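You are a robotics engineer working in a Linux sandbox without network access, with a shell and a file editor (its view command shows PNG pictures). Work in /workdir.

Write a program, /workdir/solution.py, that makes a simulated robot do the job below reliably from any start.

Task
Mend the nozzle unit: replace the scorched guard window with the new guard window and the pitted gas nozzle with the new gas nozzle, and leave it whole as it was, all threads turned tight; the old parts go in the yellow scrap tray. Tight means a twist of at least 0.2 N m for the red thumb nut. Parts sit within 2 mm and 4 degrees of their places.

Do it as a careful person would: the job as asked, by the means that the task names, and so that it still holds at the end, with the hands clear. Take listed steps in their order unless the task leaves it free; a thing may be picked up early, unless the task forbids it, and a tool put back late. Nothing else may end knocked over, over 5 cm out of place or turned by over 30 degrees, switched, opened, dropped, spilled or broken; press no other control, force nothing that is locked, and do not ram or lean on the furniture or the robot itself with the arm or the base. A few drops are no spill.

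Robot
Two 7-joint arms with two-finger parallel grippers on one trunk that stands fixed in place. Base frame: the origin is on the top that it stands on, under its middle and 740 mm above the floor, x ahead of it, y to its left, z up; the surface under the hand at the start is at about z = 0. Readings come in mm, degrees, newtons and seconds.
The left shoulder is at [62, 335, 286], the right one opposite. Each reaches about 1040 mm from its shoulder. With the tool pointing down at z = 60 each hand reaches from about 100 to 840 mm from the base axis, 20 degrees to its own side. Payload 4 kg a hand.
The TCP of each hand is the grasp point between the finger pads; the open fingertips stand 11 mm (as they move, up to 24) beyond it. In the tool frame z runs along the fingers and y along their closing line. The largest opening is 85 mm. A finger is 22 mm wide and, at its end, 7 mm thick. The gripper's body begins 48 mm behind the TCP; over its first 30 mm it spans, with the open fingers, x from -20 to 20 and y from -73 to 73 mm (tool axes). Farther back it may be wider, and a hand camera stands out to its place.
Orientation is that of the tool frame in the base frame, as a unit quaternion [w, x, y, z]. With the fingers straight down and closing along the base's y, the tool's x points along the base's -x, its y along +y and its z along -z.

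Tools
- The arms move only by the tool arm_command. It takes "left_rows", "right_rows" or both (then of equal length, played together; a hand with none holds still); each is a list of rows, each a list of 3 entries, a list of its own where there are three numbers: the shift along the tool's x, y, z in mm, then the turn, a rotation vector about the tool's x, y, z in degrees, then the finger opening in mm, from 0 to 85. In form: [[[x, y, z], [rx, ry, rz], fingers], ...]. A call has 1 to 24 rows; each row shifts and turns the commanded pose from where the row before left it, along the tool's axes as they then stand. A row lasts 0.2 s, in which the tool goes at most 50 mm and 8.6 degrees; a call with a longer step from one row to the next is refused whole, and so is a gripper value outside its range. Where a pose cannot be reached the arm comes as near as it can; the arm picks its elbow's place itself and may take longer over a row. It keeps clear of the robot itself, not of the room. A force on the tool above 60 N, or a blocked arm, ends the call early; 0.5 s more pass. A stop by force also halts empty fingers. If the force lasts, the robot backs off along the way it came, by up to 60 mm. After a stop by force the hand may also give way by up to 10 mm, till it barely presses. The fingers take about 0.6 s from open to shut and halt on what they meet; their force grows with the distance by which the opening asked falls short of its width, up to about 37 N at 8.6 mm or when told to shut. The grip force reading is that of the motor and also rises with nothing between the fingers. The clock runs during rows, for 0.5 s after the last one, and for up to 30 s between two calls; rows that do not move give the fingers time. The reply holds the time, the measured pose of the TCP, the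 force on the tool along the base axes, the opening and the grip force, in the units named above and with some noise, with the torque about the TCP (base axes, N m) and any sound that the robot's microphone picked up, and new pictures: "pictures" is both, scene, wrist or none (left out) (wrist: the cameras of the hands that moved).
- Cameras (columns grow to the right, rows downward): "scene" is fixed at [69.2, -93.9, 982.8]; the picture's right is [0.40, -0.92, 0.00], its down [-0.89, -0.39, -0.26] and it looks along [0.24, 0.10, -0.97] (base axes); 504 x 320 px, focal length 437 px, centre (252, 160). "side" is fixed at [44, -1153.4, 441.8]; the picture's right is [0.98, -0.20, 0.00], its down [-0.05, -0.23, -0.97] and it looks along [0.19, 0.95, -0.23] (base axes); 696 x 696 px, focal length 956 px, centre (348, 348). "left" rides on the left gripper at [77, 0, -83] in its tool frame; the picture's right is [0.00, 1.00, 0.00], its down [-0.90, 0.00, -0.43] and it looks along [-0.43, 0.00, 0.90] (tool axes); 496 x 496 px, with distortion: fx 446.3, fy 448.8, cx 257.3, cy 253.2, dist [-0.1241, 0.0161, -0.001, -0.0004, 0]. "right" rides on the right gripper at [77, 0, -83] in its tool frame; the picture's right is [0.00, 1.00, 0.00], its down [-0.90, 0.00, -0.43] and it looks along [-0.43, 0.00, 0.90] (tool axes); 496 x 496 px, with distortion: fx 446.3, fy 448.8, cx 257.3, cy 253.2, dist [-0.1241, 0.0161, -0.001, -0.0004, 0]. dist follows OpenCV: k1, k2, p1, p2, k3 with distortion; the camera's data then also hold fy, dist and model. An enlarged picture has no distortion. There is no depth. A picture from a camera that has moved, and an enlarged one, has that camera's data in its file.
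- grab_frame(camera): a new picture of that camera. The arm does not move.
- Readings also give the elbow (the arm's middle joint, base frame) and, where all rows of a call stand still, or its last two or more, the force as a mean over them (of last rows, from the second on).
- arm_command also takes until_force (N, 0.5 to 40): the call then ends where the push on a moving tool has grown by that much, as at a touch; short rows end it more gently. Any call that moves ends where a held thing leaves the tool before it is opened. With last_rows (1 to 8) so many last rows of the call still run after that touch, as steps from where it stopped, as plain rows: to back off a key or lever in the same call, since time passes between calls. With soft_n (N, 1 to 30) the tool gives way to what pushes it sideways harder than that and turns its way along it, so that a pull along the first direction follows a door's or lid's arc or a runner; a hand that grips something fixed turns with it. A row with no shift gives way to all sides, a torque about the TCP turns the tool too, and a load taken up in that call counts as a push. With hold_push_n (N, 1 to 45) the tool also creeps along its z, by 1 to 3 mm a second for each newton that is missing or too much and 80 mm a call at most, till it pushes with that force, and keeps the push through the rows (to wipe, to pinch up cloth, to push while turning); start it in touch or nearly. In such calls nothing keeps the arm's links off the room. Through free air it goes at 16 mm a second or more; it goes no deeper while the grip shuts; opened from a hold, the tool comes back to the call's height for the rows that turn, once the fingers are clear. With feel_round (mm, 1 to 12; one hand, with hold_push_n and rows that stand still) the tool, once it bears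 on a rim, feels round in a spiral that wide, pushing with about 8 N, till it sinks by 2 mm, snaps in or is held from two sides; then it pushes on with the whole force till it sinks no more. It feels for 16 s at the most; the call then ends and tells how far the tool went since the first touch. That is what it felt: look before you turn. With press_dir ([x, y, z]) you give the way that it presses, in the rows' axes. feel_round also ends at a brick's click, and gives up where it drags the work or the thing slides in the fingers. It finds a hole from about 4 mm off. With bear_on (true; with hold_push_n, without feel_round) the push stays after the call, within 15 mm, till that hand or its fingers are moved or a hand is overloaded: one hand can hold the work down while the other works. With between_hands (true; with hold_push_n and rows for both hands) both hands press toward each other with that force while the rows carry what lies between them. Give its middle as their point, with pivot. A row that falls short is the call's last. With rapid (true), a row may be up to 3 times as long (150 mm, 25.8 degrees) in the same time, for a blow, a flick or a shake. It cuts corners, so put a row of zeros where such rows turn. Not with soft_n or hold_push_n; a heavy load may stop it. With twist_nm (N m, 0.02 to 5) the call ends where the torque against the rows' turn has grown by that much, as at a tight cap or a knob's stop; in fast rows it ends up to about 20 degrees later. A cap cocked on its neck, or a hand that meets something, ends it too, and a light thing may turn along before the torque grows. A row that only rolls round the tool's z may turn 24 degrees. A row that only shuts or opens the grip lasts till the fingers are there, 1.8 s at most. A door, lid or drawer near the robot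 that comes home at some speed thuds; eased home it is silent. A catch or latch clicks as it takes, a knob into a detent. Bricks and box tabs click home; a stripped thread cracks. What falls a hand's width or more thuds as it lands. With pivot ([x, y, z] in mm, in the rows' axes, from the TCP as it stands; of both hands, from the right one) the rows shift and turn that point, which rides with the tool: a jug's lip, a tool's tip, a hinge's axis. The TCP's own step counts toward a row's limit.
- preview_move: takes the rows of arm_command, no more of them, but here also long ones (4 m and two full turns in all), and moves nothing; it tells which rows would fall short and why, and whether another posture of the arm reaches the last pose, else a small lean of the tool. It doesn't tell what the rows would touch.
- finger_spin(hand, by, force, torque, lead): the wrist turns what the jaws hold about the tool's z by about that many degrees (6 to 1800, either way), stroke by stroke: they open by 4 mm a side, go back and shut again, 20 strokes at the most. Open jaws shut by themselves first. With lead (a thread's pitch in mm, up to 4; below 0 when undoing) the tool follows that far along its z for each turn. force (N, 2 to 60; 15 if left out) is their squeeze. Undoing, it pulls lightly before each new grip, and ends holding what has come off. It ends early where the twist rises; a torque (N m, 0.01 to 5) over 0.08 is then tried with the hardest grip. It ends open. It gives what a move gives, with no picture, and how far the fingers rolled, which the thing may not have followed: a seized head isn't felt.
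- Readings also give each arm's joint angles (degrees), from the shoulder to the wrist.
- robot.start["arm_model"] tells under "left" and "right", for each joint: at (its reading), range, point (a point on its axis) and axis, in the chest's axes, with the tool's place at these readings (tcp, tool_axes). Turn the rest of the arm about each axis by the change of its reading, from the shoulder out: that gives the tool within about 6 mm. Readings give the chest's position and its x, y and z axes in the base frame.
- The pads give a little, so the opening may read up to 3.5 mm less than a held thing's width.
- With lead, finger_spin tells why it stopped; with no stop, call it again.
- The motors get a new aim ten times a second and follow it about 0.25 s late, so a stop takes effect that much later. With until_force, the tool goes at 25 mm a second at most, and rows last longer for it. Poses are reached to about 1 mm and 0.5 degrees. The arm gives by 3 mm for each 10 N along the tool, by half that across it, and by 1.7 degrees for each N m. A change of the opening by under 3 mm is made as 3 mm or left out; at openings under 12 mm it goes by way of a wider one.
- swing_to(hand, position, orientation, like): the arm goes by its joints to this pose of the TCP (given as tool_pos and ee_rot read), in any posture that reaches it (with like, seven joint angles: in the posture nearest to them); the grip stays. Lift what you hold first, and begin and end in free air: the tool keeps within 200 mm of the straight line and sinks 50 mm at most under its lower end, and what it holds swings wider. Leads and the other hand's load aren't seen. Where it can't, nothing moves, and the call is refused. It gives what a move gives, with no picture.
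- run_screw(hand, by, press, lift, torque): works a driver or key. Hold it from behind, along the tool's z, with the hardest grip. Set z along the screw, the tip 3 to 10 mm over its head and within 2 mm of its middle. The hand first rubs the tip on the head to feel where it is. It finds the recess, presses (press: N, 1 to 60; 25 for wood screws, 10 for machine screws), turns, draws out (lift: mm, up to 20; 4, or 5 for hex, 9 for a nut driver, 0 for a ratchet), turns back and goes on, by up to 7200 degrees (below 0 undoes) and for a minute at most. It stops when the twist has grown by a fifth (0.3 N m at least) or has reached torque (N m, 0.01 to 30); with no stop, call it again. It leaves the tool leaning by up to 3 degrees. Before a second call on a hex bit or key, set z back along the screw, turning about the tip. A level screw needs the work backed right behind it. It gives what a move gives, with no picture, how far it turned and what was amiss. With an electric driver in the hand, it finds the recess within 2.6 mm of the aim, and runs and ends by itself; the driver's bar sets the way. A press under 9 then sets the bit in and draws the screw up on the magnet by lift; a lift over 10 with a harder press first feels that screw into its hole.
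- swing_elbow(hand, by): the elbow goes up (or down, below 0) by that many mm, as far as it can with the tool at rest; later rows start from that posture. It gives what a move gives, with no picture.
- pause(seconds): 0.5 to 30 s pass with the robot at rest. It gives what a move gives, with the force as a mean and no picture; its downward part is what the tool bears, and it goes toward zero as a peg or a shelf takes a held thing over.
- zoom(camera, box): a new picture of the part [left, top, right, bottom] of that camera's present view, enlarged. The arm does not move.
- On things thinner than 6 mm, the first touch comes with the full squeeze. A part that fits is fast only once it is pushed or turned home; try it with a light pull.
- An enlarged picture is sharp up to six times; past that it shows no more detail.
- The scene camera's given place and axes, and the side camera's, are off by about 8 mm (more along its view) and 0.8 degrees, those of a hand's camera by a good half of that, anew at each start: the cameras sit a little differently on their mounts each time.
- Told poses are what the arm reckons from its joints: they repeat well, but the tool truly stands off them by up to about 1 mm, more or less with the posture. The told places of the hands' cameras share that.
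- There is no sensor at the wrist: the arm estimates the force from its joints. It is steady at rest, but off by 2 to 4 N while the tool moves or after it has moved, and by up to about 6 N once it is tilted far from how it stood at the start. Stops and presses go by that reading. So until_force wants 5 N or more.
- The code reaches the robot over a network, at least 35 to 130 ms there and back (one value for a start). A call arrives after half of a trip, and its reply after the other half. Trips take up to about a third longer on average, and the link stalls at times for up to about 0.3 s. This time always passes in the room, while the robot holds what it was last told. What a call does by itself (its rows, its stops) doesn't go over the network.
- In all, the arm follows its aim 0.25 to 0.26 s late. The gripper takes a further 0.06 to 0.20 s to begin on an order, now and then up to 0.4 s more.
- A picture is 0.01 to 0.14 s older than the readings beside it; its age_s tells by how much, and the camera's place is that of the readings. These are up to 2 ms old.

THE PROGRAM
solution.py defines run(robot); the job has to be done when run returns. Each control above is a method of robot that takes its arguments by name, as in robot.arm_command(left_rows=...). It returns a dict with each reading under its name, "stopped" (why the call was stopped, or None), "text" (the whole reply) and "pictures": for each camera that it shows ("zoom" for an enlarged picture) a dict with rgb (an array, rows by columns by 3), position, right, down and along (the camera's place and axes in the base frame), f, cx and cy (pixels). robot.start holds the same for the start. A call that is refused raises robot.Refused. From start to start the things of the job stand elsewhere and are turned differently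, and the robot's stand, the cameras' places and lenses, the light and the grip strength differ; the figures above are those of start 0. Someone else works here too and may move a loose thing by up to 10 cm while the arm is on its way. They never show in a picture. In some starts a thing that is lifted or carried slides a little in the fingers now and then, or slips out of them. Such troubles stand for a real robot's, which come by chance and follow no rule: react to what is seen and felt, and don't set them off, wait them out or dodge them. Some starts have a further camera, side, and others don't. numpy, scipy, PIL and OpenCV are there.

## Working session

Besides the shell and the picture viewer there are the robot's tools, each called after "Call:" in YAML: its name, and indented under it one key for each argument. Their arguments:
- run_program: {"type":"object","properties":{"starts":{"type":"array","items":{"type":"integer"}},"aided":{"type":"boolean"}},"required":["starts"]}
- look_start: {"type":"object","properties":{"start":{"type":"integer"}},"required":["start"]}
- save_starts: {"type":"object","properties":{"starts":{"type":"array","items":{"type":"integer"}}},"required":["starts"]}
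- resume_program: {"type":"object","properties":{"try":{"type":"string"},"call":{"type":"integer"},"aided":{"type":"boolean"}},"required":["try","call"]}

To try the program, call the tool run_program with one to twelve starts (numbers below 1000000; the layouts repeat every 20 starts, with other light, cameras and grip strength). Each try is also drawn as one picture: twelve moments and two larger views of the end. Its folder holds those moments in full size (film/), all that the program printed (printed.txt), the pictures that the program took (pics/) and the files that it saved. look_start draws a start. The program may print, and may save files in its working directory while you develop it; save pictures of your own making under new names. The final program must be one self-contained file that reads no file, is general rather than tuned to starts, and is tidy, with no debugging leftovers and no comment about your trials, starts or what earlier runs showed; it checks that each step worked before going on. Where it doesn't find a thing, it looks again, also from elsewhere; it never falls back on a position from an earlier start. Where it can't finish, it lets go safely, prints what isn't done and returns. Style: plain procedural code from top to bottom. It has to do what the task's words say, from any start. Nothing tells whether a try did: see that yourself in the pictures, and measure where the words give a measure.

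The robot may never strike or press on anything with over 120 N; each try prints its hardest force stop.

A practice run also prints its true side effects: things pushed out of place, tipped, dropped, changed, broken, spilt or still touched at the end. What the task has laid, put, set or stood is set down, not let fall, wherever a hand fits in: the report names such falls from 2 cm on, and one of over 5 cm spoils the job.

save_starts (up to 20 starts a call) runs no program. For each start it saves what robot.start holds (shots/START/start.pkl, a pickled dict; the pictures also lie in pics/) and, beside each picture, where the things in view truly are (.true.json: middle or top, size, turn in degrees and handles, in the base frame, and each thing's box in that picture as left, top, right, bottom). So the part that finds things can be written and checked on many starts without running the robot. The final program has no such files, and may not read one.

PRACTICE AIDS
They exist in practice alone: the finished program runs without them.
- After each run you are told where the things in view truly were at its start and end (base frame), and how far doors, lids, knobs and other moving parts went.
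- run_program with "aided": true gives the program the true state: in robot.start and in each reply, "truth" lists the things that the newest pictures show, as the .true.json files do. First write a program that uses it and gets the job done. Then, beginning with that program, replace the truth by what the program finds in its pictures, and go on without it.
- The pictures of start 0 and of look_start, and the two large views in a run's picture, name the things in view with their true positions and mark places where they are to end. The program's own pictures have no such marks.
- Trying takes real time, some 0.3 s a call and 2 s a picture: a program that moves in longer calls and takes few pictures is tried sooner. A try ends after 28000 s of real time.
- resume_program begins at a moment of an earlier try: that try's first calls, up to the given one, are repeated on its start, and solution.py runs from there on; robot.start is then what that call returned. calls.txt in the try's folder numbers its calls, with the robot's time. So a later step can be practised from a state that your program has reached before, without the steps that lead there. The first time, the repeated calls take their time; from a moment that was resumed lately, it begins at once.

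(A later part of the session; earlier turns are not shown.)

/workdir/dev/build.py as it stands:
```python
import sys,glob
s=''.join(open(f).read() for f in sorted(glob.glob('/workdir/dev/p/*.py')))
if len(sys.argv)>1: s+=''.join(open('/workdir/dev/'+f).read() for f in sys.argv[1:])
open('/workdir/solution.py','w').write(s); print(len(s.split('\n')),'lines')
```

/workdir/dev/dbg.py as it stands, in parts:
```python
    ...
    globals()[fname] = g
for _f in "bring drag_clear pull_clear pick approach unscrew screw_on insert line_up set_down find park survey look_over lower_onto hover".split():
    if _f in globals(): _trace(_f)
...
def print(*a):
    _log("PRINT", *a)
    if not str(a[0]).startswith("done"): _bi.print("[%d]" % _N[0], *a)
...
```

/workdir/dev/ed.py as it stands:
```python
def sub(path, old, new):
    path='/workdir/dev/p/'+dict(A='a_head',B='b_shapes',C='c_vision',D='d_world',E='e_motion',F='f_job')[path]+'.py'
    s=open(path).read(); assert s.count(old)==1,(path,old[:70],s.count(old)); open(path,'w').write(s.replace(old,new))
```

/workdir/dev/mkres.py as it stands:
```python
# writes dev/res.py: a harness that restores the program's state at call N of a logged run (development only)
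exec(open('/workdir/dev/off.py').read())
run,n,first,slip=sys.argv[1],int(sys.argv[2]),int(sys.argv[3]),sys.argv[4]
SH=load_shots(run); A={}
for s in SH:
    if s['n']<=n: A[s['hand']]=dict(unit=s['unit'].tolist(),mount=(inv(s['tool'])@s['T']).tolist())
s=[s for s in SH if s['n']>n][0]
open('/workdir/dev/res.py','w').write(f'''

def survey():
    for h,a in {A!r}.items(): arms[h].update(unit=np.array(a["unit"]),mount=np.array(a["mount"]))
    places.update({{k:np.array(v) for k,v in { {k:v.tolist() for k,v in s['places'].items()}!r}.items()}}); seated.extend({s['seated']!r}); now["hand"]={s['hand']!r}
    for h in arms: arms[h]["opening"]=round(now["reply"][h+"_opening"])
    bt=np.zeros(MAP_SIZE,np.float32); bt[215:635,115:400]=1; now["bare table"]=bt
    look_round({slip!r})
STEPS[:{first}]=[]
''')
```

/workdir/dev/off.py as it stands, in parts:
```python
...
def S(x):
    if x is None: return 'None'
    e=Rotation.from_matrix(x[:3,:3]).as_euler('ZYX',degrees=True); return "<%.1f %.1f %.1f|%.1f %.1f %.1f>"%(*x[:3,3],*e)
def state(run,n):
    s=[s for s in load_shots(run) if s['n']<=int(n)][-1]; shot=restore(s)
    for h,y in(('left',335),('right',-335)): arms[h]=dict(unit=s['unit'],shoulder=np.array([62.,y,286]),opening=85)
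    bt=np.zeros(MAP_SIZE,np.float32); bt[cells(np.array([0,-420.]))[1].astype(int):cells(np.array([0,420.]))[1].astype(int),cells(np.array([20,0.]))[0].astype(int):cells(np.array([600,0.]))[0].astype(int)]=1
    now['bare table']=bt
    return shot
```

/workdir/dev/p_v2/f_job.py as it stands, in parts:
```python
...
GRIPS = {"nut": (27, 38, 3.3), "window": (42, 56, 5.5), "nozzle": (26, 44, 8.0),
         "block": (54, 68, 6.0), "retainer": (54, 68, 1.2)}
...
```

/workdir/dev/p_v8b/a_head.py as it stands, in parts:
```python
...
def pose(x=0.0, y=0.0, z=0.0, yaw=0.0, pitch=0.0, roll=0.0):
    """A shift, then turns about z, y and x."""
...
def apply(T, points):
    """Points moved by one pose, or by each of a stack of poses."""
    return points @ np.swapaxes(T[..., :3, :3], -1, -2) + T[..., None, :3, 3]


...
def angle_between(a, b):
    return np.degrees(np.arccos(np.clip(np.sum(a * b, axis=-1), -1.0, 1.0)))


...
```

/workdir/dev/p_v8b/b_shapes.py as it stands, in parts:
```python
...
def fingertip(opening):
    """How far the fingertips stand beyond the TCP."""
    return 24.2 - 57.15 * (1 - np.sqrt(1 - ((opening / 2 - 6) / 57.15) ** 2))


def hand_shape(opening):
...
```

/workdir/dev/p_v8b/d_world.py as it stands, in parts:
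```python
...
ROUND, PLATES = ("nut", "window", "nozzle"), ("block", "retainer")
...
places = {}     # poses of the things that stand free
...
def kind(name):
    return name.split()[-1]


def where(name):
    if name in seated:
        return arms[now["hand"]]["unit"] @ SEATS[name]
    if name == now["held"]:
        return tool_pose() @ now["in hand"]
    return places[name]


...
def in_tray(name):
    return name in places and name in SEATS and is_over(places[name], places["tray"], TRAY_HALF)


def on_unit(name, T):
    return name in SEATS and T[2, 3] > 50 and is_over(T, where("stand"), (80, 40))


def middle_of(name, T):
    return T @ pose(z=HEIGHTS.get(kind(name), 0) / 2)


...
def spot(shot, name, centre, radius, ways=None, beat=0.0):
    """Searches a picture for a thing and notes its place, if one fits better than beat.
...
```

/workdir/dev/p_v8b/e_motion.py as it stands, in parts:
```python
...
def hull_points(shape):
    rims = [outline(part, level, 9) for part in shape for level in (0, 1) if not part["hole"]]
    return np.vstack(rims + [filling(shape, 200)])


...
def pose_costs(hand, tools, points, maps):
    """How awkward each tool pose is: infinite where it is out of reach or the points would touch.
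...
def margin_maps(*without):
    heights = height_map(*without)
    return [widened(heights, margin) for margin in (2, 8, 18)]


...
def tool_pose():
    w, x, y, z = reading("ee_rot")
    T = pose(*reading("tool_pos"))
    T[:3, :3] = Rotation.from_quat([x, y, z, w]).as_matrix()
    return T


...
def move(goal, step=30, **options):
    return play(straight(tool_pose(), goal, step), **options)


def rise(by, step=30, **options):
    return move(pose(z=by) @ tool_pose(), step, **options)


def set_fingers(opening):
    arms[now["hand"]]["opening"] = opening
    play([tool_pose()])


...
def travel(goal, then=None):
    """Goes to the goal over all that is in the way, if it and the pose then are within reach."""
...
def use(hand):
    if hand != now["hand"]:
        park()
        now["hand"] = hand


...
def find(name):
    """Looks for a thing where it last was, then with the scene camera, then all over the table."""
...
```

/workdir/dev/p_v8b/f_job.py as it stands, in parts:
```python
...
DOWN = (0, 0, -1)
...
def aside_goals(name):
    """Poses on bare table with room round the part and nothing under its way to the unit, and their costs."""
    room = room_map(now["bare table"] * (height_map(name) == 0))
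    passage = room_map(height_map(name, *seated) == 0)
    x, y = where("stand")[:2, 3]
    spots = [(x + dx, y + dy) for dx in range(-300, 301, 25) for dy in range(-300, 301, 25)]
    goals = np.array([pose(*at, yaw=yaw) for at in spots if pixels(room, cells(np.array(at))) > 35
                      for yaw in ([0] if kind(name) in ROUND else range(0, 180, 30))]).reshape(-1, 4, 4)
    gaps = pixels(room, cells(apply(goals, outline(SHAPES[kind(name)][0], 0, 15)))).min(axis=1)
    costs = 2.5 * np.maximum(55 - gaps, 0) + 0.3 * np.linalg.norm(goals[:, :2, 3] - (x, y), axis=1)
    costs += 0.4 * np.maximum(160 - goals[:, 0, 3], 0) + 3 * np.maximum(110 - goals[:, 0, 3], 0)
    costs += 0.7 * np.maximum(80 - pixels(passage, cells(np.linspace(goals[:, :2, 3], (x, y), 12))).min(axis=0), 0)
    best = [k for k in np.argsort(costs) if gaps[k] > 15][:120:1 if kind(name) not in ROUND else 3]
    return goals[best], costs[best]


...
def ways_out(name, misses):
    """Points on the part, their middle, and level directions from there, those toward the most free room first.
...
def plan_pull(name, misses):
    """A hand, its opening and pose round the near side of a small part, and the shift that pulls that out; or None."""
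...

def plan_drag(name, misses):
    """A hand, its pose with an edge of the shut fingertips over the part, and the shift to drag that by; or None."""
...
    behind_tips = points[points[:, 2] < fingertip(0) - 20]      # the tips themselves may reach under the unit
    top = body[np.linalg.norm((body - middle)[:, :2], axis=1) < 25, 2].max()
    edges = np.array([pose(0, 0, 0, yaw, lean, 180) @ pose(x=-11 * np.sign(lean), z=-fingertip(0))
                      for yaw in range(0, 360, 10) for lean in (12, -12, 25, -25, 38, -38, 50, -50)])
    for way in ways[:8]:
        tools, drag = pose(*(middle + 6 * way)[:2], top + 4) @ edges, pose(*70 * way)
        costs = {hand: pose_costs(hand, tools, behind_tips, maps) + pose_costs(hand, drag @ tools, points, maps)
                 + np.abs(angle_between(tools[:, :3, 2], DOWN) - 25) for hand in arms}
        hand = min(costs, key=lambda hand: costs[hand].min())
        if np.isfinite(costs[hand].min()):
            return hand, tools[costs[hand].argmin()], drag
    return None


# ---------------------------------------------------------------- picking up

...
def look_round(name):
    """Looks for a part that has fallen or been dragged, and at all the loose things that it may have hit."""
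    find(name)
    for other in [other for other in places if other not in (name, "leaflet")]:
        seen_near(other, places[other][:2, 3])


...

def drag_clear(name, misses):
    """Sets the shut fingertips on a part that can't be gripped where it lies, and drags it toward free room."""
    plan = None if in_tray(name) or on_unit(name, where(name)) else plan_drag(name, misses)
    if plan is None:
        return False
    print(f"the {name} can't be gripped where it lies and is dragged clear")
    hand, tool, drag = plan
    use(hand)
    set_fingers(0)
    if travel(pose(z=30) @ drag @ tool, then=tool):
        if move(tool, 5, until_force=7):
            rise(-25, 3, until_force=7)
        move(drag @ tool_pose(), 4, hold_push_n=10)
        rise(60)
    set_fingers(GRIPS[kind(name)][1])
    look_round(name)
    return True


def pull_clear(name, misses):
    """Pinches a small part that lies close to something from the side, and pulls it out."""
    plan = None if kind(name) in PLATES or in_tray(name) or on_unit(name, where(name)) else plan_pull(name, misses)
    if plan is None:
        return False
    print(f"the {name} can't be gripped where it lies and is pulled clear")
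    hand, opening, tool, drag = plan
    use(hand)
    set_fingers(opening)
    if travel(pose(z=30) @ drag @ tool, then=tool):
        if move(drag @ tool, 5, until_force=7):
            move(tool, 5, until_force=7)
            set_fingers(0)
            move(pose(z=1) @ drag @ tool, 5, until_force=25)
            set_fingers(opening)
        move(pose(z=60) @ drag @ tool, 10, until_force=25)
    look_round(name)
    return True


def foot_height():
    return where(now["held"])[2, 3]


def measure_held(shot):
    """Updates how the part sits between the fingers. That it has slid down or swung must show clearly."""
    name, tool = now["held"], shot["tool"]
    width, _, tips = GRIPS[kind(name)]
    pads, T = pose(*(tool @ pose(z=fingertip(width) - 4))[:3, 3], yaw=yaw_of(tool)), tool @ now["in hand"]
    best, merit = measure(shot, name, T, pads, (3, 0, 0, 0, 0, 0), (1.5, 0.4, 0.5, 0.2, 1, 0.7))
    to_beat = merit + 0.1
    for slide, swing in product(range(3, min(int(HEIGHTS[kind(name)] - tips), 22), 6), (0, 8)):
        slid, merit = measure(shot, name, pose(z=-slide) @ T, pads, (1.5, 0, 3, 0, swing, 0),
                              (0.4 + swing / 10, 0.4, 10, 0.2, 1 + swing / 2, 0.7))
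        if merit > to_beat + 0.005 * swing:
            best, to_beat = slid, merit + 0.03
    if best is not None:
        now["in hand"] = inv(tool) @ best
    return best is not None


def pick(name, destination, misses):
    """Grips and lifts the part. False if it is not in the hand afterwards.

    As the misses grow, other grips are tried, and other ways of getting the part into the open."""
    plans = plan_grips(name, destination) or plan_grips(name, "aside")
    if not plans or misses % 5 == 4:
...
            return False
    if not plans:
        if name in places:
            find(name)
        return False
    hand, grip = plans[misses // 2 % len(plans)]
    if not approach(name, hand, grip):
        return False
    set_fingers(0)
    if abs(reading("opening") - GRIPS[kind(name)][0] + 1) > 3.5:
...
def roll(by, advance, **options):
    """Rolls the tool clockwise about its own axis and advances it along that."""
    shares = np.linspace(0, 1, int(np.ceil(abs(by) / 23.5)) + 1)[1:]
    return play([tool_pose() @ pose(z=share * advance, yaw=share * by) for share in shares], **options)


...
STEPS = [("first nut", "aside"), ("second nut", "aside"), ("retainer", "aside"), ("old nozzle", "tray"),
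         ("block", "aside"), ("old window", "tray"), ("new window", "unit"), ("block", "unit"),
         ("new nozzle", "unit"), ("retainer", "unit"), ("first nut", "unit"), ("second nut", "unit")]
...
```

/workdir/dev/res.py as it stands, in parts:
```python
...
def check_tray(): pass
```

View /workdir/dev/a.png

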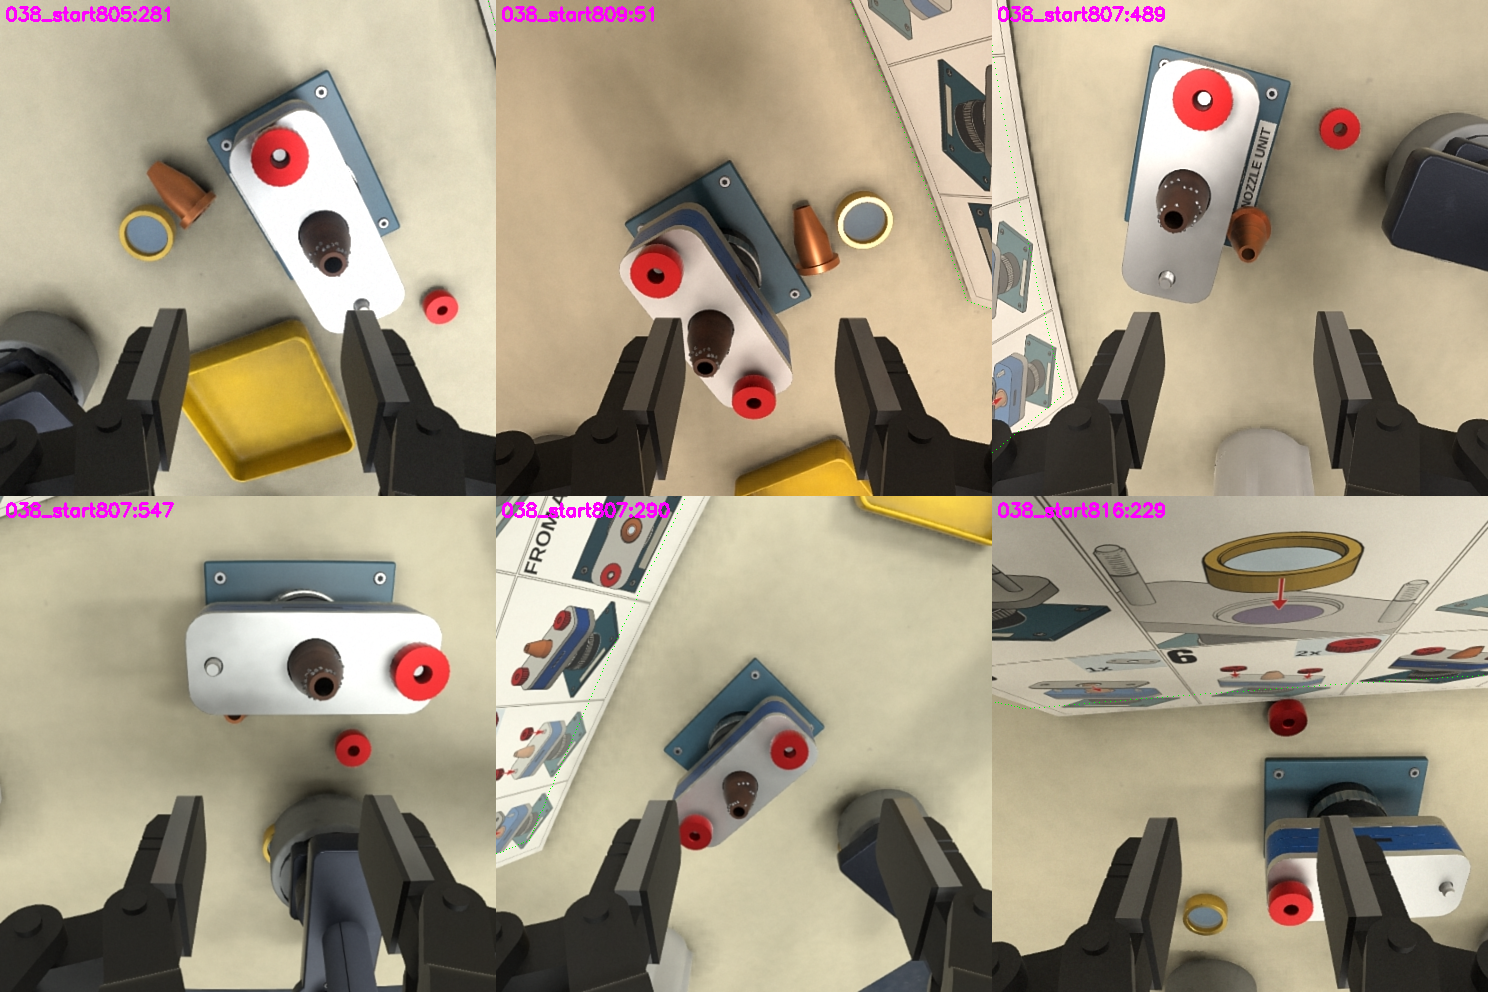

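```bash
cd /workdir; python3 - <<'E'
exec(open('/workdir/dev/ed.py').read())
s=open('/workdir/dev/p/f_job.py').read()
a=s.index('def plan_drag(name, misses):'); b=s.index('# ---------------------------------------------------------------- picking up')
s=s[:a]+'''def plan_push(name, misses):
    """A hand, its pose with the shut fingertips behind the part, and the shift to push that by; or None."""
    maps, points, (body, middle, ways) = margin_maps(name), hull_points(hand_shape(0)), ways_out(name, misses)
    with_part = margin_maps()
    tips = np.array([pose(0, 0, 11 * abs(np.sin(np.radians(lean))), yaw, lean, 180) @ pose(z=-fingertip(0))
                     for yaw in np.add.outer(range(0, 360, 90), (-15, 0, 15)).ravel() for lean in range(-45, 46, 15)])
    for way in ways[:12]:
        behind = middle + way * (((body - middle) @ way).min() - 19)
        tools = pose(*behind[:2], body[:, 2].min() + 2.5, np.degrees(np.arctan2(way[1], way[0]))) @ tips
        costs = {hand: pose_costs(hand, tools, points, with_part) + angle_between(tools[:, :3, 2], DOWN)
                 + sum(pose_costs(hand, pose(*far * way) @ tools, points, maps) for far in (20, 40, 60))
                 for hand in arms}
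        hand = min(costs, key=lambda hand: costs[hand].min())
        if np.isfinite(costs[hand].min()):
            return hand, tools[costs[hand].argmin()], pose(*60 * way)
    return None


'''+s[a:]
a=s.index('def drag_clear(name, misses):'); b=s.index('def foot_height():')
s=s[:a]+'''def pull_clear(name, misses):
    """Pinches a small part from the side and pulls it out. False if there is no room for that."""
    plan = plan_pull(name, misses) if kind(name) in ROUND else None
    if plan is None:
        return False
    hand, opening, tool, shift = plan
    use(hand)
    set_fingers(opening)
    if travel(pose(z=30) @ shift @ tool, then=tool):
        if move(shift @ tool, 5, until_force=7):
            move(tool, 5, until_force=7)
            set_fingers(0)
            move(pose(z=1) @ shift @ tool, 5, until_force=25)
            set_fingers(opening)
        move(pose(z=60) @ shift @ tool, 10, until_force=25)
    return True


def push_clear(name, misses):
    """Pushes a part toward free room with the shut fingertips. False if they can't get behind it."""
    plan = plan_push(name, misses)
    if plan is None:
        return False
    hand, tool, shift = plan
    use(hand)
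    set_fingers(0)
    if travel(pose(z=55) @ tool, then=shift @ tool):
        if move(tool, 5, until_force=7):
            move(shift @ tool, 5, until_force=9)
        rise(60)
    return True


def drag_clear(name, misses):
    """Sets the shut fingertips on a part and drags it toward free room. False if they can't get there."""
    plan = plan_drag(name, misses)
    if plan is None:
        return False
    hand, tool, shift = plan
    use(hand)
    set_fingers(0)
    if travel(pose(z=30) @ shift @ tool, then=tool):
        if move(tool, 5, until_force=7):
            rise(-25, 3, until_force=7)
        move(shift @ tool_pose(), 4, hold_push_n=10)
        rise(60)
    return True


def get_clear(name, misses):
    """Tries to get a part that can't be gripped where it lies into the open, each time in another way."""
    if in_tray(name) or on_unit(name, where(name)):
        return False
    methods = np.roll([pull_clear, push_clear, drag_clear], -misses)
    if not any(method(name, misses) for method in methods):
        return False
    print(f"the {name} could not be gripped where it lay and was shifted")
    set_fingers(GRIPS[kind(name)][1])
    look_round(name)
    return True


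'''+s[b:]
open('/workdir/dev/p/f_job.py','w').write(s)
sub('F','''    if not plans or misses % 5 == 4:
        if (misses % 3 < 2 and pull_clear(name, misses)) or drag_clear(name, misses):
            return False
''','''    if (not plans or misses % 5 == 4) and get_clear(name, misses):
        return False
''')
sub('F','+ 3 * np.maximum(110 - goals[:, 0, 3], 0)','+ 10 * np.maximum(110 - goals[:, 0, 3], 0)')
E
sed -i 's/"bring drag_clear pull_clear/"bring drag_clear push_clear pull_clear/' dev/dbg.py
cat > dev/t34.py <<'E'
exec(open('/workdir/dev/off.py').read())
for run,n,name in [('038_start805',281,'new nozzle'),('038_start805',503,'first nut'),('038_start809',51,'new nozzle'),('038_start816',68,'new nozzle'),('038_start816',229,'first nut'),('038_start803',439,'new window'),('038_start807',500,'new nozzle'),('037_start803',59,'new nozzle'),('037_start803',208,'new window'),('037_start809',298,'first nut'),('037_start809',51,'new nozzle'),('037_start809',576,'new window'),('037_start809',626,'first nut'),('037_start808',207,'first nut'),('037_start805',68,'new nozzle'),('036_start708',3,'old nozzle')]:
    shot=state(run,n); c=apply(shot['T'],np.array([[0,0,shot['T'][2,3]]]))[0]; spot(shot,name,c[:2],260); t=time.time()
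    p=plan_push(name,0); print(run,n,name,S(middle_of(name,places[name])),'->',p and (p[0],S(p[1]),p[2][:2,3]),'%.1fs'%(time.time()-t))
E
python3 dev/t34.py
```

```text
038_start805 281 new nozzle <201.1 73.8 13.1|18.2 0.0 -101.3> -> ('left', '<211.8 27.5 28.4|30.0 -15.0 180.0>', array([-15.53,  57.96])) 0.2s
038_start805 503 first nut <220.6 67.8 13.5|-52.0 -0.0 90.0> -> None 0.5s
038_start809 51 new nozzle <355.5 116.0 13.1|-12.4 -0.0 -101.3> -> None 0.5s
038_start816 68 new nozzle <287.8 -73.3 24.0|-44.7 0.0 0.0> -> None 0.6s
038_start816 229 first nut <319.0 -71.4 8.0|-44.2 0.0 -0.0> -> None 0.6s
038_start803 439 new window <486.7 83.3 7.0|-30.3 0.0 -0.0> -> None 0.7s
038_start807 500 new nozzle <138.3 74.8 30.0|-165.0 0.0 -0.0> -> None 0.5s
037_start803 59 new nozzle <440.7 98.3 13.1|-75.6 -0.0 -101.3> -> None 0.6s
037_start803 208 new window <449.4 102.0 7.0|-45.2 -0.0 0.0> -> None 0.7s
037_start809 298 first nut <439.4 179.4 8.0|-29.7 0.0 -0.0> -> ('right', '<427.4 147.0 28.7|-0.0 -30.0 180.0>', array([ 0., 60.])) 0.6s
037_start809 51 new nozzle <59.7 48.5 13.1|-37.4 -0.0 -101.3> -> None 0.5s
037_start809 576 new window <78.0 24.8 7.0|-30.2 -0.0 0.0> -> None 0.5s
037_start809 626 first nut <86.0 59.8 13.5|7.0 -0.0 -90.0> -> ('right', '<109.1 42.6 28.7|45.0 30.0 180.0>', array([-30.  ,  51.96])) 0.4s
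037_start808 207 first nut <482.5 7.8 8.0|-90.1 0.0 180.0> -> ('right', '<470.9 43.4 28.7|-15.0 -30.0 180.0>', array([ -0., -60.])) 0.6s
037_start805 68 new nozzle <251.7 -20.7 30.0|-87.5 -0.0 -0.0> -> None 0.6s
036_start708 3 old nozzle <379.4 -59.2 13.1|80.2 0.0 101.3> -> None 0.6s
```

```bash
cd /workdir; python3 - <<'E'
exec(open('/workdir/dev/ed.py').read())
s=open('/workdir/dev/p/f_job.py').read()
a=s.index('def plan_push(name, misses):'); b=s.index('def plan_drag(name, misses):')
s=s[:a]+'''def plan_push(name, misses):
    """A hand, its pose with the shut fingertips behind the part, and the shift to push that by; or None."""
    with_part, maps, (body, middle, ways) = margin_maps(), margin_maps(name), ways_out(name, misses)
    points, turns = hull_points(hand_shape(0)), range(0, 360, 30)
    tips = np.array([pose(0, 0, 0.22 * lean, toward, lean, 180) @ pose(z=-fingertip(0), yaw=spin)
                     for lean, toward, spin in product((10, 24, 38), turns, turns)])
    for way, hand in product(ways[:12], arms):
        behind = middle + way * (((body - middle) @ way).min() - 20)
        tools = pose(*behind[:2], body[:, 2].min() + 2.5, np.degrees(np.arctan2(way[1], way[0]))) @ tips
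        costs = pose_costs(hand, tools, points, with_part) + angle_between(tools[:, :3, 2], DOWN)
        for far in (20, 40, 60):
            tools, costs = tools[np.isfinite(costs)], costs[np.isfinite(costs)]
            costs += pose_costs(hand, pose(*far * way) @ tools, points, maps)
        if np.isfinite(costs).any():
            return hand, tools[costs.argmin()], pose(*60 * way)
    return None


'''+s[b:]
open('/workdir/dev/p/f_job.py','w').write(s)
E
python3 dev/t34.py
```

```text
038_start805 281 new nozzle <201.1 73.8 13.1|18.2 0.0 -101.3> -> ('right', '<214.5 32.5 28.2|-164.6 5.0 -171.3>', array([-15.53,  57.96])) 0.2s
038_start805 503 first nut <220.6 67.8 13.5|-52.0 -0.0 90.0> -> None 0.5s
038_start809 51 new nozzle <355.5 116.0 13.1|-12.4 -0.0 -101.3> -> None 0.8s
038_start816 68 new nozzle <287.8 -73.3 24.0|-44.7 0.0 0.0> -> None 0.7s
038_start816 229 first nut <319.0 -71.4 8.0|-44.2 0.0 -0.0> -> None 0.6s
038_start803 439 new window <486.7 83.3 7.0|-30.3 0.0 -0.0> -> ('right', '<529.0 69.7 28.2|45.0 0.0 -170.0>', array([-57.96,  15.53])) 0.4s
038_start807 500 new nozzle <138.3 74.8 30.0|-165.0 0.0 -0.0> -> None 0.6s
037_start803 59 new nozzle <440.7 98.3 13.1|-75.6 -0.0 -101.3> -> ('right', '<379.9 86.3 29.7|-113.8 32.2 -158.7>', array([60.,  0.])) 0.5s
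037_start803 208 new window <449.4 102.0 7.0|-45.2 -0.0 0.0> -> None 0.8s
037_start809 298 first nut <439.4 179.4 8.0|-29.7 0.0 -0.0> -> ('right', '<426.6 153.3 29.7|84.5 17.9 145.9>', array([ 0., 60.])) 0.7s
037_start809 51 new nozzle <59.7 48.5 13.1|-37.4 -0.0 -101.3> -> None 0.7s
037_start809 576 new window <78.0 24.8 7.0|-30.2 -0.0 0.0> -> None 0.8s
037_start809 626 first nut <86.0 59.8 13.5|7.0 -0.0 -90.0> -> ('right', '<72.0 94.7 29.7|135.0 0.0 -142.0>', array([ 42.43, -42.43])) 0.7s
037_start808 207 first nut <482.5 7.8 8.0|-90.1 0.0 180.0> -> ('right', '<469.7 48.6 29.7|60.0 -0.0 142.0>', array([ -0., -60.])) 0.8s
037_start805 68 new nozzle <251.7 -20.7 30.0|-87.5 -0.0 -0.0> -> None 0.8s
036_start708 3 old nozzle <379.4 -59.2 13.1|80.2 0.0 101.3> -> None 0.9s
```

```bash
cd /workdir; cat > dev/rs.sh <<'E'
#!/bin/bash
# rs.sh RUN CALL NAME : harness that resumes and brings NAME aside
python3 dev/mkres.py $1 $2 0 "$3"
sed -i "s/^    look_round(/    find(/; s/^STEPS\[:0\]=\[\]/STEPS[:]=[('$3','aside')]\ndef check_tray(): pass\ndef look_round(name): find(name)/" dev/res.py
python3 dev/build.py dbg.py res.py
E
chmod +x dev/rs.sh; dev/rs.sh 038_start805 281 "new nozzle"; tail -5 dev/res.py | cut -c1-100
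```

```text
1713 lines
    bt=np.zeros(MAP_SIZE,np.float32); bt[215:635,115:400]=1; now["bare table"]=bt
    find('new nozzle')
STEPS[:]=[('new nozzle','aside')]
def check_tray(): pass
def look_round(name): find(name)
```

Call:
resume_program:
  try: "038_start805"
  call: 281
  aided: true

```text
start 805: the program ran to its end; ended at 625 s after 73 calls; force stops 0; side effects: none; picture: runs/039_start805/film.png
truly, at the start (base frame, mm): new guard window middle [335.0, 150.0, 7.0], turned 33.0 degrees; cross jet block middle [285.0, 30.0, 79.0], turned -90.0 degrees; new gas nozzle middle [291.0, 226.0, 24.0], turned -91.0 degrees; nozzle retainer middle [285.0, 30.0, 95.0], turned -90.0 degrees; red thumb nut middle [285.0, 82.0, 106.0], turned -90.0 degrees; red thumb nut middle [285.0, -22.0, 106.0], turned -90.0 degrees; pitted gas nozzle middle [285.0, 30.0, 110.0], turned -90.0 degrees; yellow scrap tray top [157.0, -138.0, 4.0], turned -96.0 degrees; nozzle unit leaflet middle [541.0, 145.0, 133.0], turned -92.0 degrees
truly, at the end (base frame, mm): new guard window middle [160.0, 56.0, 7.0], turned 80.0 degrees; cross jet block middle [285.0, 30.0, 79.0], turned -90.0 degrees; new gas nozzle middle [285.0, 256.0, 24.0], turned 72.0 degrees; nozzle retainer middle [285.0, 30.0, 95.0], turned -90.0 degrees; red thumb nut middle [285.0, 82.0, 106.0], turned -90.0 degrees; red thumb nut middle [336.0, -117.0, 8.0], turned 173.0 degrees; pitted gas nozzle middle [285.0, 30.0, 110.0], turned -90.0 degrees; yellow scrap tray top [157.0, -138.0, 4.0], turned -96.0 degrees
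[17] the new nozzle could not be gripped where it lay and was shifted
t=625 calls=73 cpu=23
```

```bash
cd /workdir; cat > dev/g.sh <<'E'
#!/bin/bash
awk -v a=${2:-0} -v b=${3:-9999} '$1>=a && $1<=b' /workdir/runs/$1/log.txt | grep 'spot shot\|-> [a-z]*_clear True\|PRINT\|hold_push\|STOP\|-> hover\|-> approach\|-> pick True\|preview\|Error' | grep -v "leaflet\|be gripped" | sed 's/arm_comma//; s/ Tz.*el [-0-9,]* / /; s/  */ /g; s/cpu.*//; s/STOP.*/STOP/' | cut -c1-140
E
chmod +x dev/g.sh; dev/g.sh $(ls runs | tail -1) | head -30; dev/rs.sh 037_start803 59 "new nozzle"
```

```text
 1 478.8 * preview left hand would fall short: row 11, 12, 13, 14 (row 11: the arm would meet the other arm; short by 16.0 mm and 0.0 degree
 3 480.0 * preview left hand would fall short: row 11, 12, 13, 14 (row 11: the arm would meet the other arm; short by 16.0 mm and 0.0 degree
 6 482.5 spot shot new nozzle -> True <207.4 50.9 17.8|18.0 0.0 -101.3>ERR [ 0.2 -0.7 0.1] yaw 0.0 tilt 102 
 17 512.8 -> push_clear True 
 21 517.9 spot shot new nozzle -> True <189.1 95.2 17.8|21.4 -0.0 -101.3>ERR [-7.4 -5.9 1.1] yaw 0.0 tilt 102 
 29 542.1 spot shot new nozzle -> True <195.5 100.2 17.8|19.4 -0.0 -101.3>ERR [-0.3 -0.6 1.1] yaw 0.0 tilt 102 
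 29 542.1 -> approach False 
 38 559.8 -> approach True 
 41 563.6 -> pick True 
 43 569.5 -> hover <404.5 176.3 17.9|-100.0 0.0 101.3> 
 46 574.4 * R 8 {'until_force': 6} <384.2 180.8 32.3|-10.1 -11.3 179.8> o 25.9 F [-0.6 -0.7 0.5] STOP
 58 593.7 -> approach True 
 61 596.9 -> pick True 
 63 602.7 -> hover <284.8 254.8 -0.0|40.0 0.0 0.0> 
 66 607.5 * R 8 {'until_force': 6} <294.8 243.3 30.7|129.8 -57.8 -179.8> o 25.5 F [-1.3 0.3 -0.8] STOP
 69 611.1 PRINT done: new nozzle to aside
 69 611.1 PRINT done: the unit is mended and the old parts lie in the tray
1713 lines
```

Call:
resume_program:
  try: "037_start803"
  call: 59
  aided: true

```text
start 803: the program ran to its end; ended at 485 s after 153 calls; force stops 0; side effects: none; picture: runs/040_start803/film.png
truly, at the start (base frame, mm): new guard window middle [586.0, 18.0, 7.0], turned -5.0 degrees; cross jet block middle [470.0, -15.0, 79.0], turned 0.0 degrees; new gas nozzle middle [514.0, 63.0, 24.0], turned 122.0 degrees; nozzle retainer middle [470.0, -15.0, 95.0], turned 0.0 degrees; red thumb nut middle [418.0, -15.0, 106.0], turned 0.0 degrees; red thumb nut middle [522.0, -15.0, 106.0], turned 0.0 degrees; pitted gas nozzle middle [470.0, -15.0, 110.0], turned 0.0 degrees; yellow scrap tray top [736.0, -84.0, 4.0], turned -15.0 degrees; nozzle unit leaflet middle [527.0, 208.0, 133.0], turned 2.0 degrees; yellow scrap tray middle [736.0, -84.0, 15.0], turned -15.0 degrees
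truly, at the end (base frame, mm): new guard window middle [586.0, 18.0, 7.0], turned -5.0 degrees; cross jet block middle [470.0, -15.0, 79.0], turned 0.0 degrees; new gas nozzle middle [464.0, 79.0, 12.0], turned 31.0 degrees; nozzle retainer middle [470.0, -15.0, 95.0], turned 0.0 degrees; red thumb nut middle [418.0, -15.0, 106.0], turned 0.0 degrees; red thumb nut middle [522.0, -15.0, 106.0], turned 0.0 degrees; pitted gas nozzle middle [470.0, -15.0, 110.0], turned 0.0 degrees; yellow scrap tray top [736.0, -84.0, 4.0], turned -15.0 degrees; bracket leaflet middle [470.0, 591.0, 133.0], turned 180.0 degrees
[16] the new nozzle could not be gripped where it lay and was shifted
[31] the new nozzle could not be gripped where it lay and was shifted
[42] the new nozzle could not be gripped where it lay and was shifted
[53] the new nozzle could not be gripped where it lay and was shifted
[64] the new nozzle could not be gripped where it lay and was shifted
[75] the new nozzle could not be gripped where it lay and was shifted
[98] the new nozzle could not be gripped where it lay and was shifted
[114] the new nozzle could not be gripped where it lay and was shifted
[128] the new nozzle could not be gripped where it lay and was shifted
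[138] the new nozzle could not be gripped where it lay and was shifted
[149] stopped: the new nozzle could not be put where it belongs
[149] not done: new nozzle to aside
t=485 calls=153 cpu=69
```

```bash
cd /workdir; dev/g.sh $(ls runs | tail -1) | head -40; dev/rs.sh 037_start809 51 "new nozzle"
```

```text
 1 110.7 * preview left hand would fall short: row 11, 12, 13 (row 11: the arm would meet the other arm; short by 6.0 mm and 0.0 degrees; no
 3 111.8 * preview left hand would fall short: row 11, 12, 13 (row 11: the arm would meet the other arm; short by 6.0 mm and 0.0 degrees; no
 6 114.7 spot shot new nozzle -> True <417.5 92.2 17.8|-74.6 0.0 -101.3>ERR [0.2 2.5 0.1] yaw 0.0 tilt 102 
 16 142.6 -> push_clear True 
 20 146.9 spot shot new nozzle -> True <464.4 95.5 17.9|-100.1 -0.0 -101.3>ERR [5.6 0.3 1.1] yaw 0.0 tilt 102 
 29 176.2 * R 9 {'until_force': 7} <496.0 97.8 46.3|50.0 -12.2 -179.9> o 0.0 F [ 0.7 -0.6 -0.9] STOP
 30 180.3 * R 18 {'hold_push_n': 10} <563.7 87.6 25.9|50.0 -12.4 -179.5> o 0.0 F [-4.8 1.1 9.5] 
 31 181.5 -> drag_clear True 
 35 187.1 spot shot new nozzle -> True <458.1 95.8 17.8|-105.0 0.0 -101.3>ERR [0.8 0.7 1.1] yaw 0.0 tilt 102 
 40 202.2 * R 9 {'until_force': 7} <489.3 96.5 49.8|50.3 -12.5 179.8> o 0.0 F [2.1 0. 1.6] STOP
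 41 206.3 * R 18 {'hold_push_n': 10} <557.8 86.4 26.0|50.0 -12.3 -179.5> o 0.0 F [-4.2 0.9 8.5] 
 42 207.5 -> drag_clear True 
 46 213.1 spot shot new nozzle -> True <455.7 96.3 17.8|-112.0 0.0 -101.3>ERR [1.5 0.5 1.1] yaw 0.0 tilt 102 
 51 229.3 * R 9 {'until_force': 7} <486.8 97.6 48.6|50.1 -12.5 179.9> o 0.0 F [ 1.5 0.1 -1.4] STOP
 52 233.4 * R 18 {'hold_push_n': 10} <556.1 89.3 25.9|50.2 -12.8 -179.8> o 0.0 F [-4.5 1.8 7.9] 
 53 234.6 -> drag_clear True 
 57 240.3 spot shot new nozzle -> True <455.9 96.7 17.8|-110.9 0.0 -101.3>ERR [1.9 1.3 1.1] yaw 0.0 tilt 102 
 62 255.4 * R 9 {'until_force': 7} <473.6 96.2 53.6|49.8 -12.5 179.9> o 0.0 F [ 1.4 0.9 -1.2] STOP
 63 259.5 * R 18 {'hold_push_n': 10} <418.9 85.8 25.9|49.7 -13.1 179.5> o 0.0 F [ 8.5 0.9 10. ] 
 64 260.7 -> drag_clear True 
 68 266.4 spot shot new nozzle -> True <411.2 55.6 17.8|-74.9 0.0 -101.3>ERR [1. 0.7 0.1] yaw 0.0 tilt 102 
 73 279.5 * R 9 {'until_force': 7} <426.5 55.4 52.9|149.7 25.0 -179.9> o 0.0 F [ 1.9 -0.3 -0.9] STOP
 74 283.7 * R 18 {'hold_push_n': 10} <379.4 32.6 26.6|149.4 25.6 178.9> o 0.0 F [ 9.9 2.8 15.6] 
 75 284.7 -> drag_clear True 
 79 288.5 spot shot new nozzle -> True <393.3 73.9 17.8|-104.7 0.0 -101.3>ERR [1.1 0.9 1.1] yaw 0.0 tilt 102 
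 89 311.2 spot shot new nozzle -> True <394.3 69.9 17.9|-103.0 -0.0 -101.3>ERR [ 2.3 -2.4 1.1] yaw 0.0 tilt 102 
 91 321.1 spot shot new nozzle -> True <396.3 68.7 17.8|-89.0 0.0 -101.3>ERR [4.8 2.1 1.1] yaw 0.0 tilt 102 
 92 330.5 -> approach False 
 98 345.8 -> push_clear True 
102 350.4 spot shot new nozzle -> True <440.7 73.0 17.9|-90.1 -0.0 -101.3>ERR [4.2 2.9 1.1] yaw 0.0 tilt 102 
113 387.9 * R 18 {'hold_push_n': 10} <539.7 103.8 25.7|59.8 -11.9 -179.7> o 0.0 F [-5.7 -3. 9.6] 
114 389.0 -> drag_clear True 
118 394.5 spot shot new nozzle -> True <433.9 69.1 17.8|-94.6 0.0 -101.3>ERR [1.3 1.2 1.1] yaw 0.0 tilt 102 
128 427.1 -> push_clear True 
132 431.3 spot shot new nozzle -> True <478.3 79.8 17.8|-67.7 0.0 -101.3>ERR [2.1 4.8 1.1] yaw 0.0 tilt 102 
138 445.3 -> push_clear True 
142 449.3 spot shot new nozzle -> True <459.0 60.6 17.8|-16.5 0.0 -101.3>ERR [1.7 4.1 1.1] yaw 0.0 tilt 102 
149 480.7 -> approach False 
149 480.7 PRINT stopped: the new nozzle could not be put where it belongs
149 480.7 PRINT not done: new nozzle to aside
1713 lines
```

Call:
resume_program:
  try: "037_start809"
  call: 51
  aided: true

```text
start 809: the program ran to its end; ended at 421 s after 141 calls; force stops 0; side effects: gas nozzle is still touched; picture: runs/041_start809/film.png
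truly, at the start (base frame, mm): new guard window middle [386.0, 109.0, 7.0], turned 110.0 degrees; cross jet block middle [285.0, 130.0, 79.0], turned -90.0 degrees; new gas nozzle middle [206.0, 133.0, 24.0], turned 128.0 degrees; nozzle retainer middle [285.0, 130.0, 95.0], turned -90.0 degrees; red thumb nut middle [285.0, 182.0, 106.0], turned -90.0 degrees; red thumb nut middle [285.0, 78.0, 106.0], turned -90.0 degrees; pitted gas nozzle middle [285.0, 130.0, 110.0], turned -90.0 degrees; yellow scrap tray top [219.0, -173.0, 4.0], turned -89.0 degrees; nozzle unit leaflet middle [550.0, 197.0, 133.0], turned -91.0 degrees; yellow scrap tray middle [219.0, -173.0, 15.0], turned -89.0 degrees
truly, at the end (base frame, mm): new guard window middle [386.0, 109.0, 7.0], turned 110.0 degrees; cross jet block middle [285.0, 130.0, 79.0], turned -90.0 degrees; new gas nozzle middle [61.0, 36.0, 12.0], turned -56.0 degrees; nozzle retainer middle [285.0, 130.0, 95.0], turned -90.0 degrees; red thumb nut middle [285.0, 182.0, 106.0], turned -90.0 degrees; red thumb nut middle [285.0, 78.0, 106.0], turned -90.0 degrees; pitted gas nozzle middle [285.0, 130.0, 110.0], turned -90.0 degrees; yellow scrap tray top [219.0, -173.0, 4.0], turned -89.0 degrees
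[10] the new nozzle could not be gripped where it lay and was shifted
[21] the new nozzle could not be gripped where it lay and was shifted
[32] the new nozzle could not be gripped where it lay and was shifted
[43] the new nozzle could not be gripped where it lay and was shifted
[54] the new nozzle could not be gripped where it lay and was shifted
[65] the new nozzle could not be gripped where it lay and was shifted
[76] the new nozzle could not be gripped where it lay and was shifted
[87] the new nozzle could not be gripped where it lay and was shifted
[98] the new nozzle could not be gripped where it lay and was shifted
[109] the new nozzle could not be gripped where it lay and was shifted
[120] the new nozzle could not be gripped where it lay and was shifted
[131] the new nozzle could not be gripped where it lay and was shifted
[135] stopped: the new nozzle could not be put where it belongs
[135] not done: new nozzle to aside
t=421 calls=141 cpu=54
```

```bash
cd /workdir; dev/g.sh $(ls runs | tail -1) | head -40
```

```text
 3 109.9 spot shot new nozzle -> True <44.9 29.9 17.8|-37.0 -0.0 -101.3>ERR [-1. 0.7 0.1] yaw 0.0 tilt 102 
 8 125.4 * R 9 {'until_force': 7} <66.1 60.3 48.2|49.7 49.9 179.6> o 0.0 F [ 0.3 -0.6 2.4] STOP
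 9 129.6 * R 18 {'hold_push_n': 10} <75.9 89.2 23.3|49.8 50.8 179.3> o 0.0 F [ 1.3 -9.8 17.8] 
 10 130.5 -> drag_clear True 
 14 135.6 spot shot new nozzle -> True <44.7 27.3 17.8|-39.0 0.0 -101.3>ERR [-0.5 0.6 1.1] yaw 0.0 tilt 102 
 19 149.5 * R 9 {'until_force': 7} <63.7 52.8 50.1|59.8 38.1 179.8> o 0.0 F [ 0.7 -1. 2.9] STOP
 20 153.7 * R 18 {'hold_push_n': 10} <96.6 79.4 25.0|60.3 38.8 -179.8> o 0.0 F [-5.2 -7.9 18.5] 
 21 154.7 -> drag_clear True 
 25 159.7 spot shot new nozzle -> True <50.1 23.0 17.8|-33.8 0.0 -101.3>ERR [-0.8 0.6 1.1] yaw 0.0 tilt 102 
 30 173.6 * R 9 {'until_force': 7} <68.9 54.8 48.2|60.2 50.3 -179.9> o 0.0 F [ 1.1 -0.6 3.5] STOP
 31 177.8 * R 18 {'hold_push_n': 10} <85.4 84.5 23.3|60.4 50.7 -179.8> o 0.0 F [-1. -3.7 11.2] 
 32 178.8 -> drag_clear True 
 36 183.7 spot shot new nozzle -> True <50.1 22.0 17.8|-33.3 0.0 -101.3>ERR [-0.9 -0.3 1.1] yaw 0.0 tilt 102 
 41 198.1 * R 9 {'until_force': 7} <68.8 52.8 48.8|59.5 49.8 179.4> o 0.0 F [ 0.8 -0.2 5.5] STOP
 42 202.2 * R 18 {'hold_push_n': 10} <98.8 71.3 23.2|60.5 49.9 -179.5> o 0.0 F [-3.9 -2.1 11.3] 
 43 203.2 -> drag_clear True 
 47 208.1 spot shot new nozzle -> True <54.3 16.9 17.8|-26.7 -0.0 -101.3>ERR [-0.2 -0.1 1.1] yaw 0.0 tilt 102 
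 52 222.1 * R 9 {'until_force': 7} <68.8 51.7 48.1|59.9 50.3 179.9> o 0.0 F [ 0.3 -0.5 4.7] STOP
 53 226.2 * R 18 {'hold_push_n': 10} <85.9 80.5 23.2|60.2 50.6 -180.0> o 0.0 F [-1.5 -6.1 12.5] 
 54 227.2 -> drag_clear True 
 58 232.3 spot shot new nozzle -> True <54.2 16.7 17.8|-26.6 0.0 -101.3>ERR [-0.2 -0.3 1.1] yaw 0.0 tilt 102 
 63 245.5 * R 9 {'until_force': 7} <68.0 51.9 48.7|59.8 49.6 179.9> o 0.0 F [ 0.6 -1.8 4.1] STOP
 64 249.7 * R 18 {'hold_push_n': 10} <67.4 82.9 23.3|60.1 50.7 179.8> o 0.0 F [ 2.5 -10.3 17.7] 
 65 250.6 -> drag_clear True 
 69 255.7 spot shot new nozzle -> True <48.0 19.7 17.8|-34.3 -0.0 -101.3>ERR [-0.8 0.1 1.1] yaw 0.0 tilt 102 
 74 271.0 * R 9 {'until_force': 7} <66.0 52.8 48.3|59.9 49.5 179.8> o 0.0 F [1.1 0.1 3.8] STOP
 75 275.2 * R 18 {'hold_push_n': 10} <83.0 80.6 23.3|60.0 50.2 179.9> o 0.0 F [-0.7 -5.5 13.6] 
 76 276.1 -> drag_clear True 
 80 281.4 spot shot new nozzle -> True <48.1 19.3 17.8|-34.5 -0.0 -101.3>ERR [-0.6 -0.3 1.1] yaw 0.0 tilt 102 
 85 296.1 * R 9 {'until_force': 7} <65.8 51.7 48.4|59.9 49.9 179.8> o 0.0 F [ 0.5 -0.2 3.9] STOP
 86 300.2 * R 18 {'hold_push_n': 10} <63.7 82.3 23.3|60.1 50.8 179.7> o 0.0 F [ 2.6 -9.5 18.7] 
 87 301.2 -> drag_clear True 
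 91 306.7 spot shot new nozzle -> True <43.0 23.2 17.8|-41.9 0.0 -101.3>ERR [-0.3 0.7 1.1] yaw 0.0 tilt 105 
 96 320.4 * R 9 {'until_force': 7} <63.7 52.1 48.6|59.5 50.1 179.9> o 0.0 F [ 0.5 -0.4 4.4] STOP
 97 324.6 * R 18 {'hold_push_n': 10} <79.5 79.3 23.3|59.9 50.8 -180.0> o 0.0 F [-2.2 -5.5 13.6] 
 98 325.6 -> drag_clear True 
102 330.9 spot shot new nozzle -> True <42.5 23.0 17.8|-47.5 0.0 -101.3>ERR [-0.2 0.9 1.1] yaw 0.0 tilt 104 
107 346.5 * R 9 {'until_force': 7} <67.4 48.8 48.7|60.0 50.2 179.7> o 0.0 F [ 0.1 -0.4 3.5] STOP
108 350.7 * R 18 {'hold_push_n': 10} <96.8 67.5 23.2|60.3 50.5 -180.0> o 0.0 F [-3.6 -3.2 11.3] 
109 351.6 -> drag_clear True 
```

```bash
cd /workdir && cp -r dev/p dev/p_v9; python3 dev/build.py; cp solution.py dev/final_v9.py; wc -l solution.py; awk 'length>120' solution.py | head; python3 -m pyflakes solution.py 2>&1 | head; grep -n -i "debug\|dbg\|truth\|open(\|imwrite\|pickle\|trial\|start [0-9]" solution.py | head -20
```

```text
1614 lines
1613 solution.py
python3.13: No module named pyflakes
```

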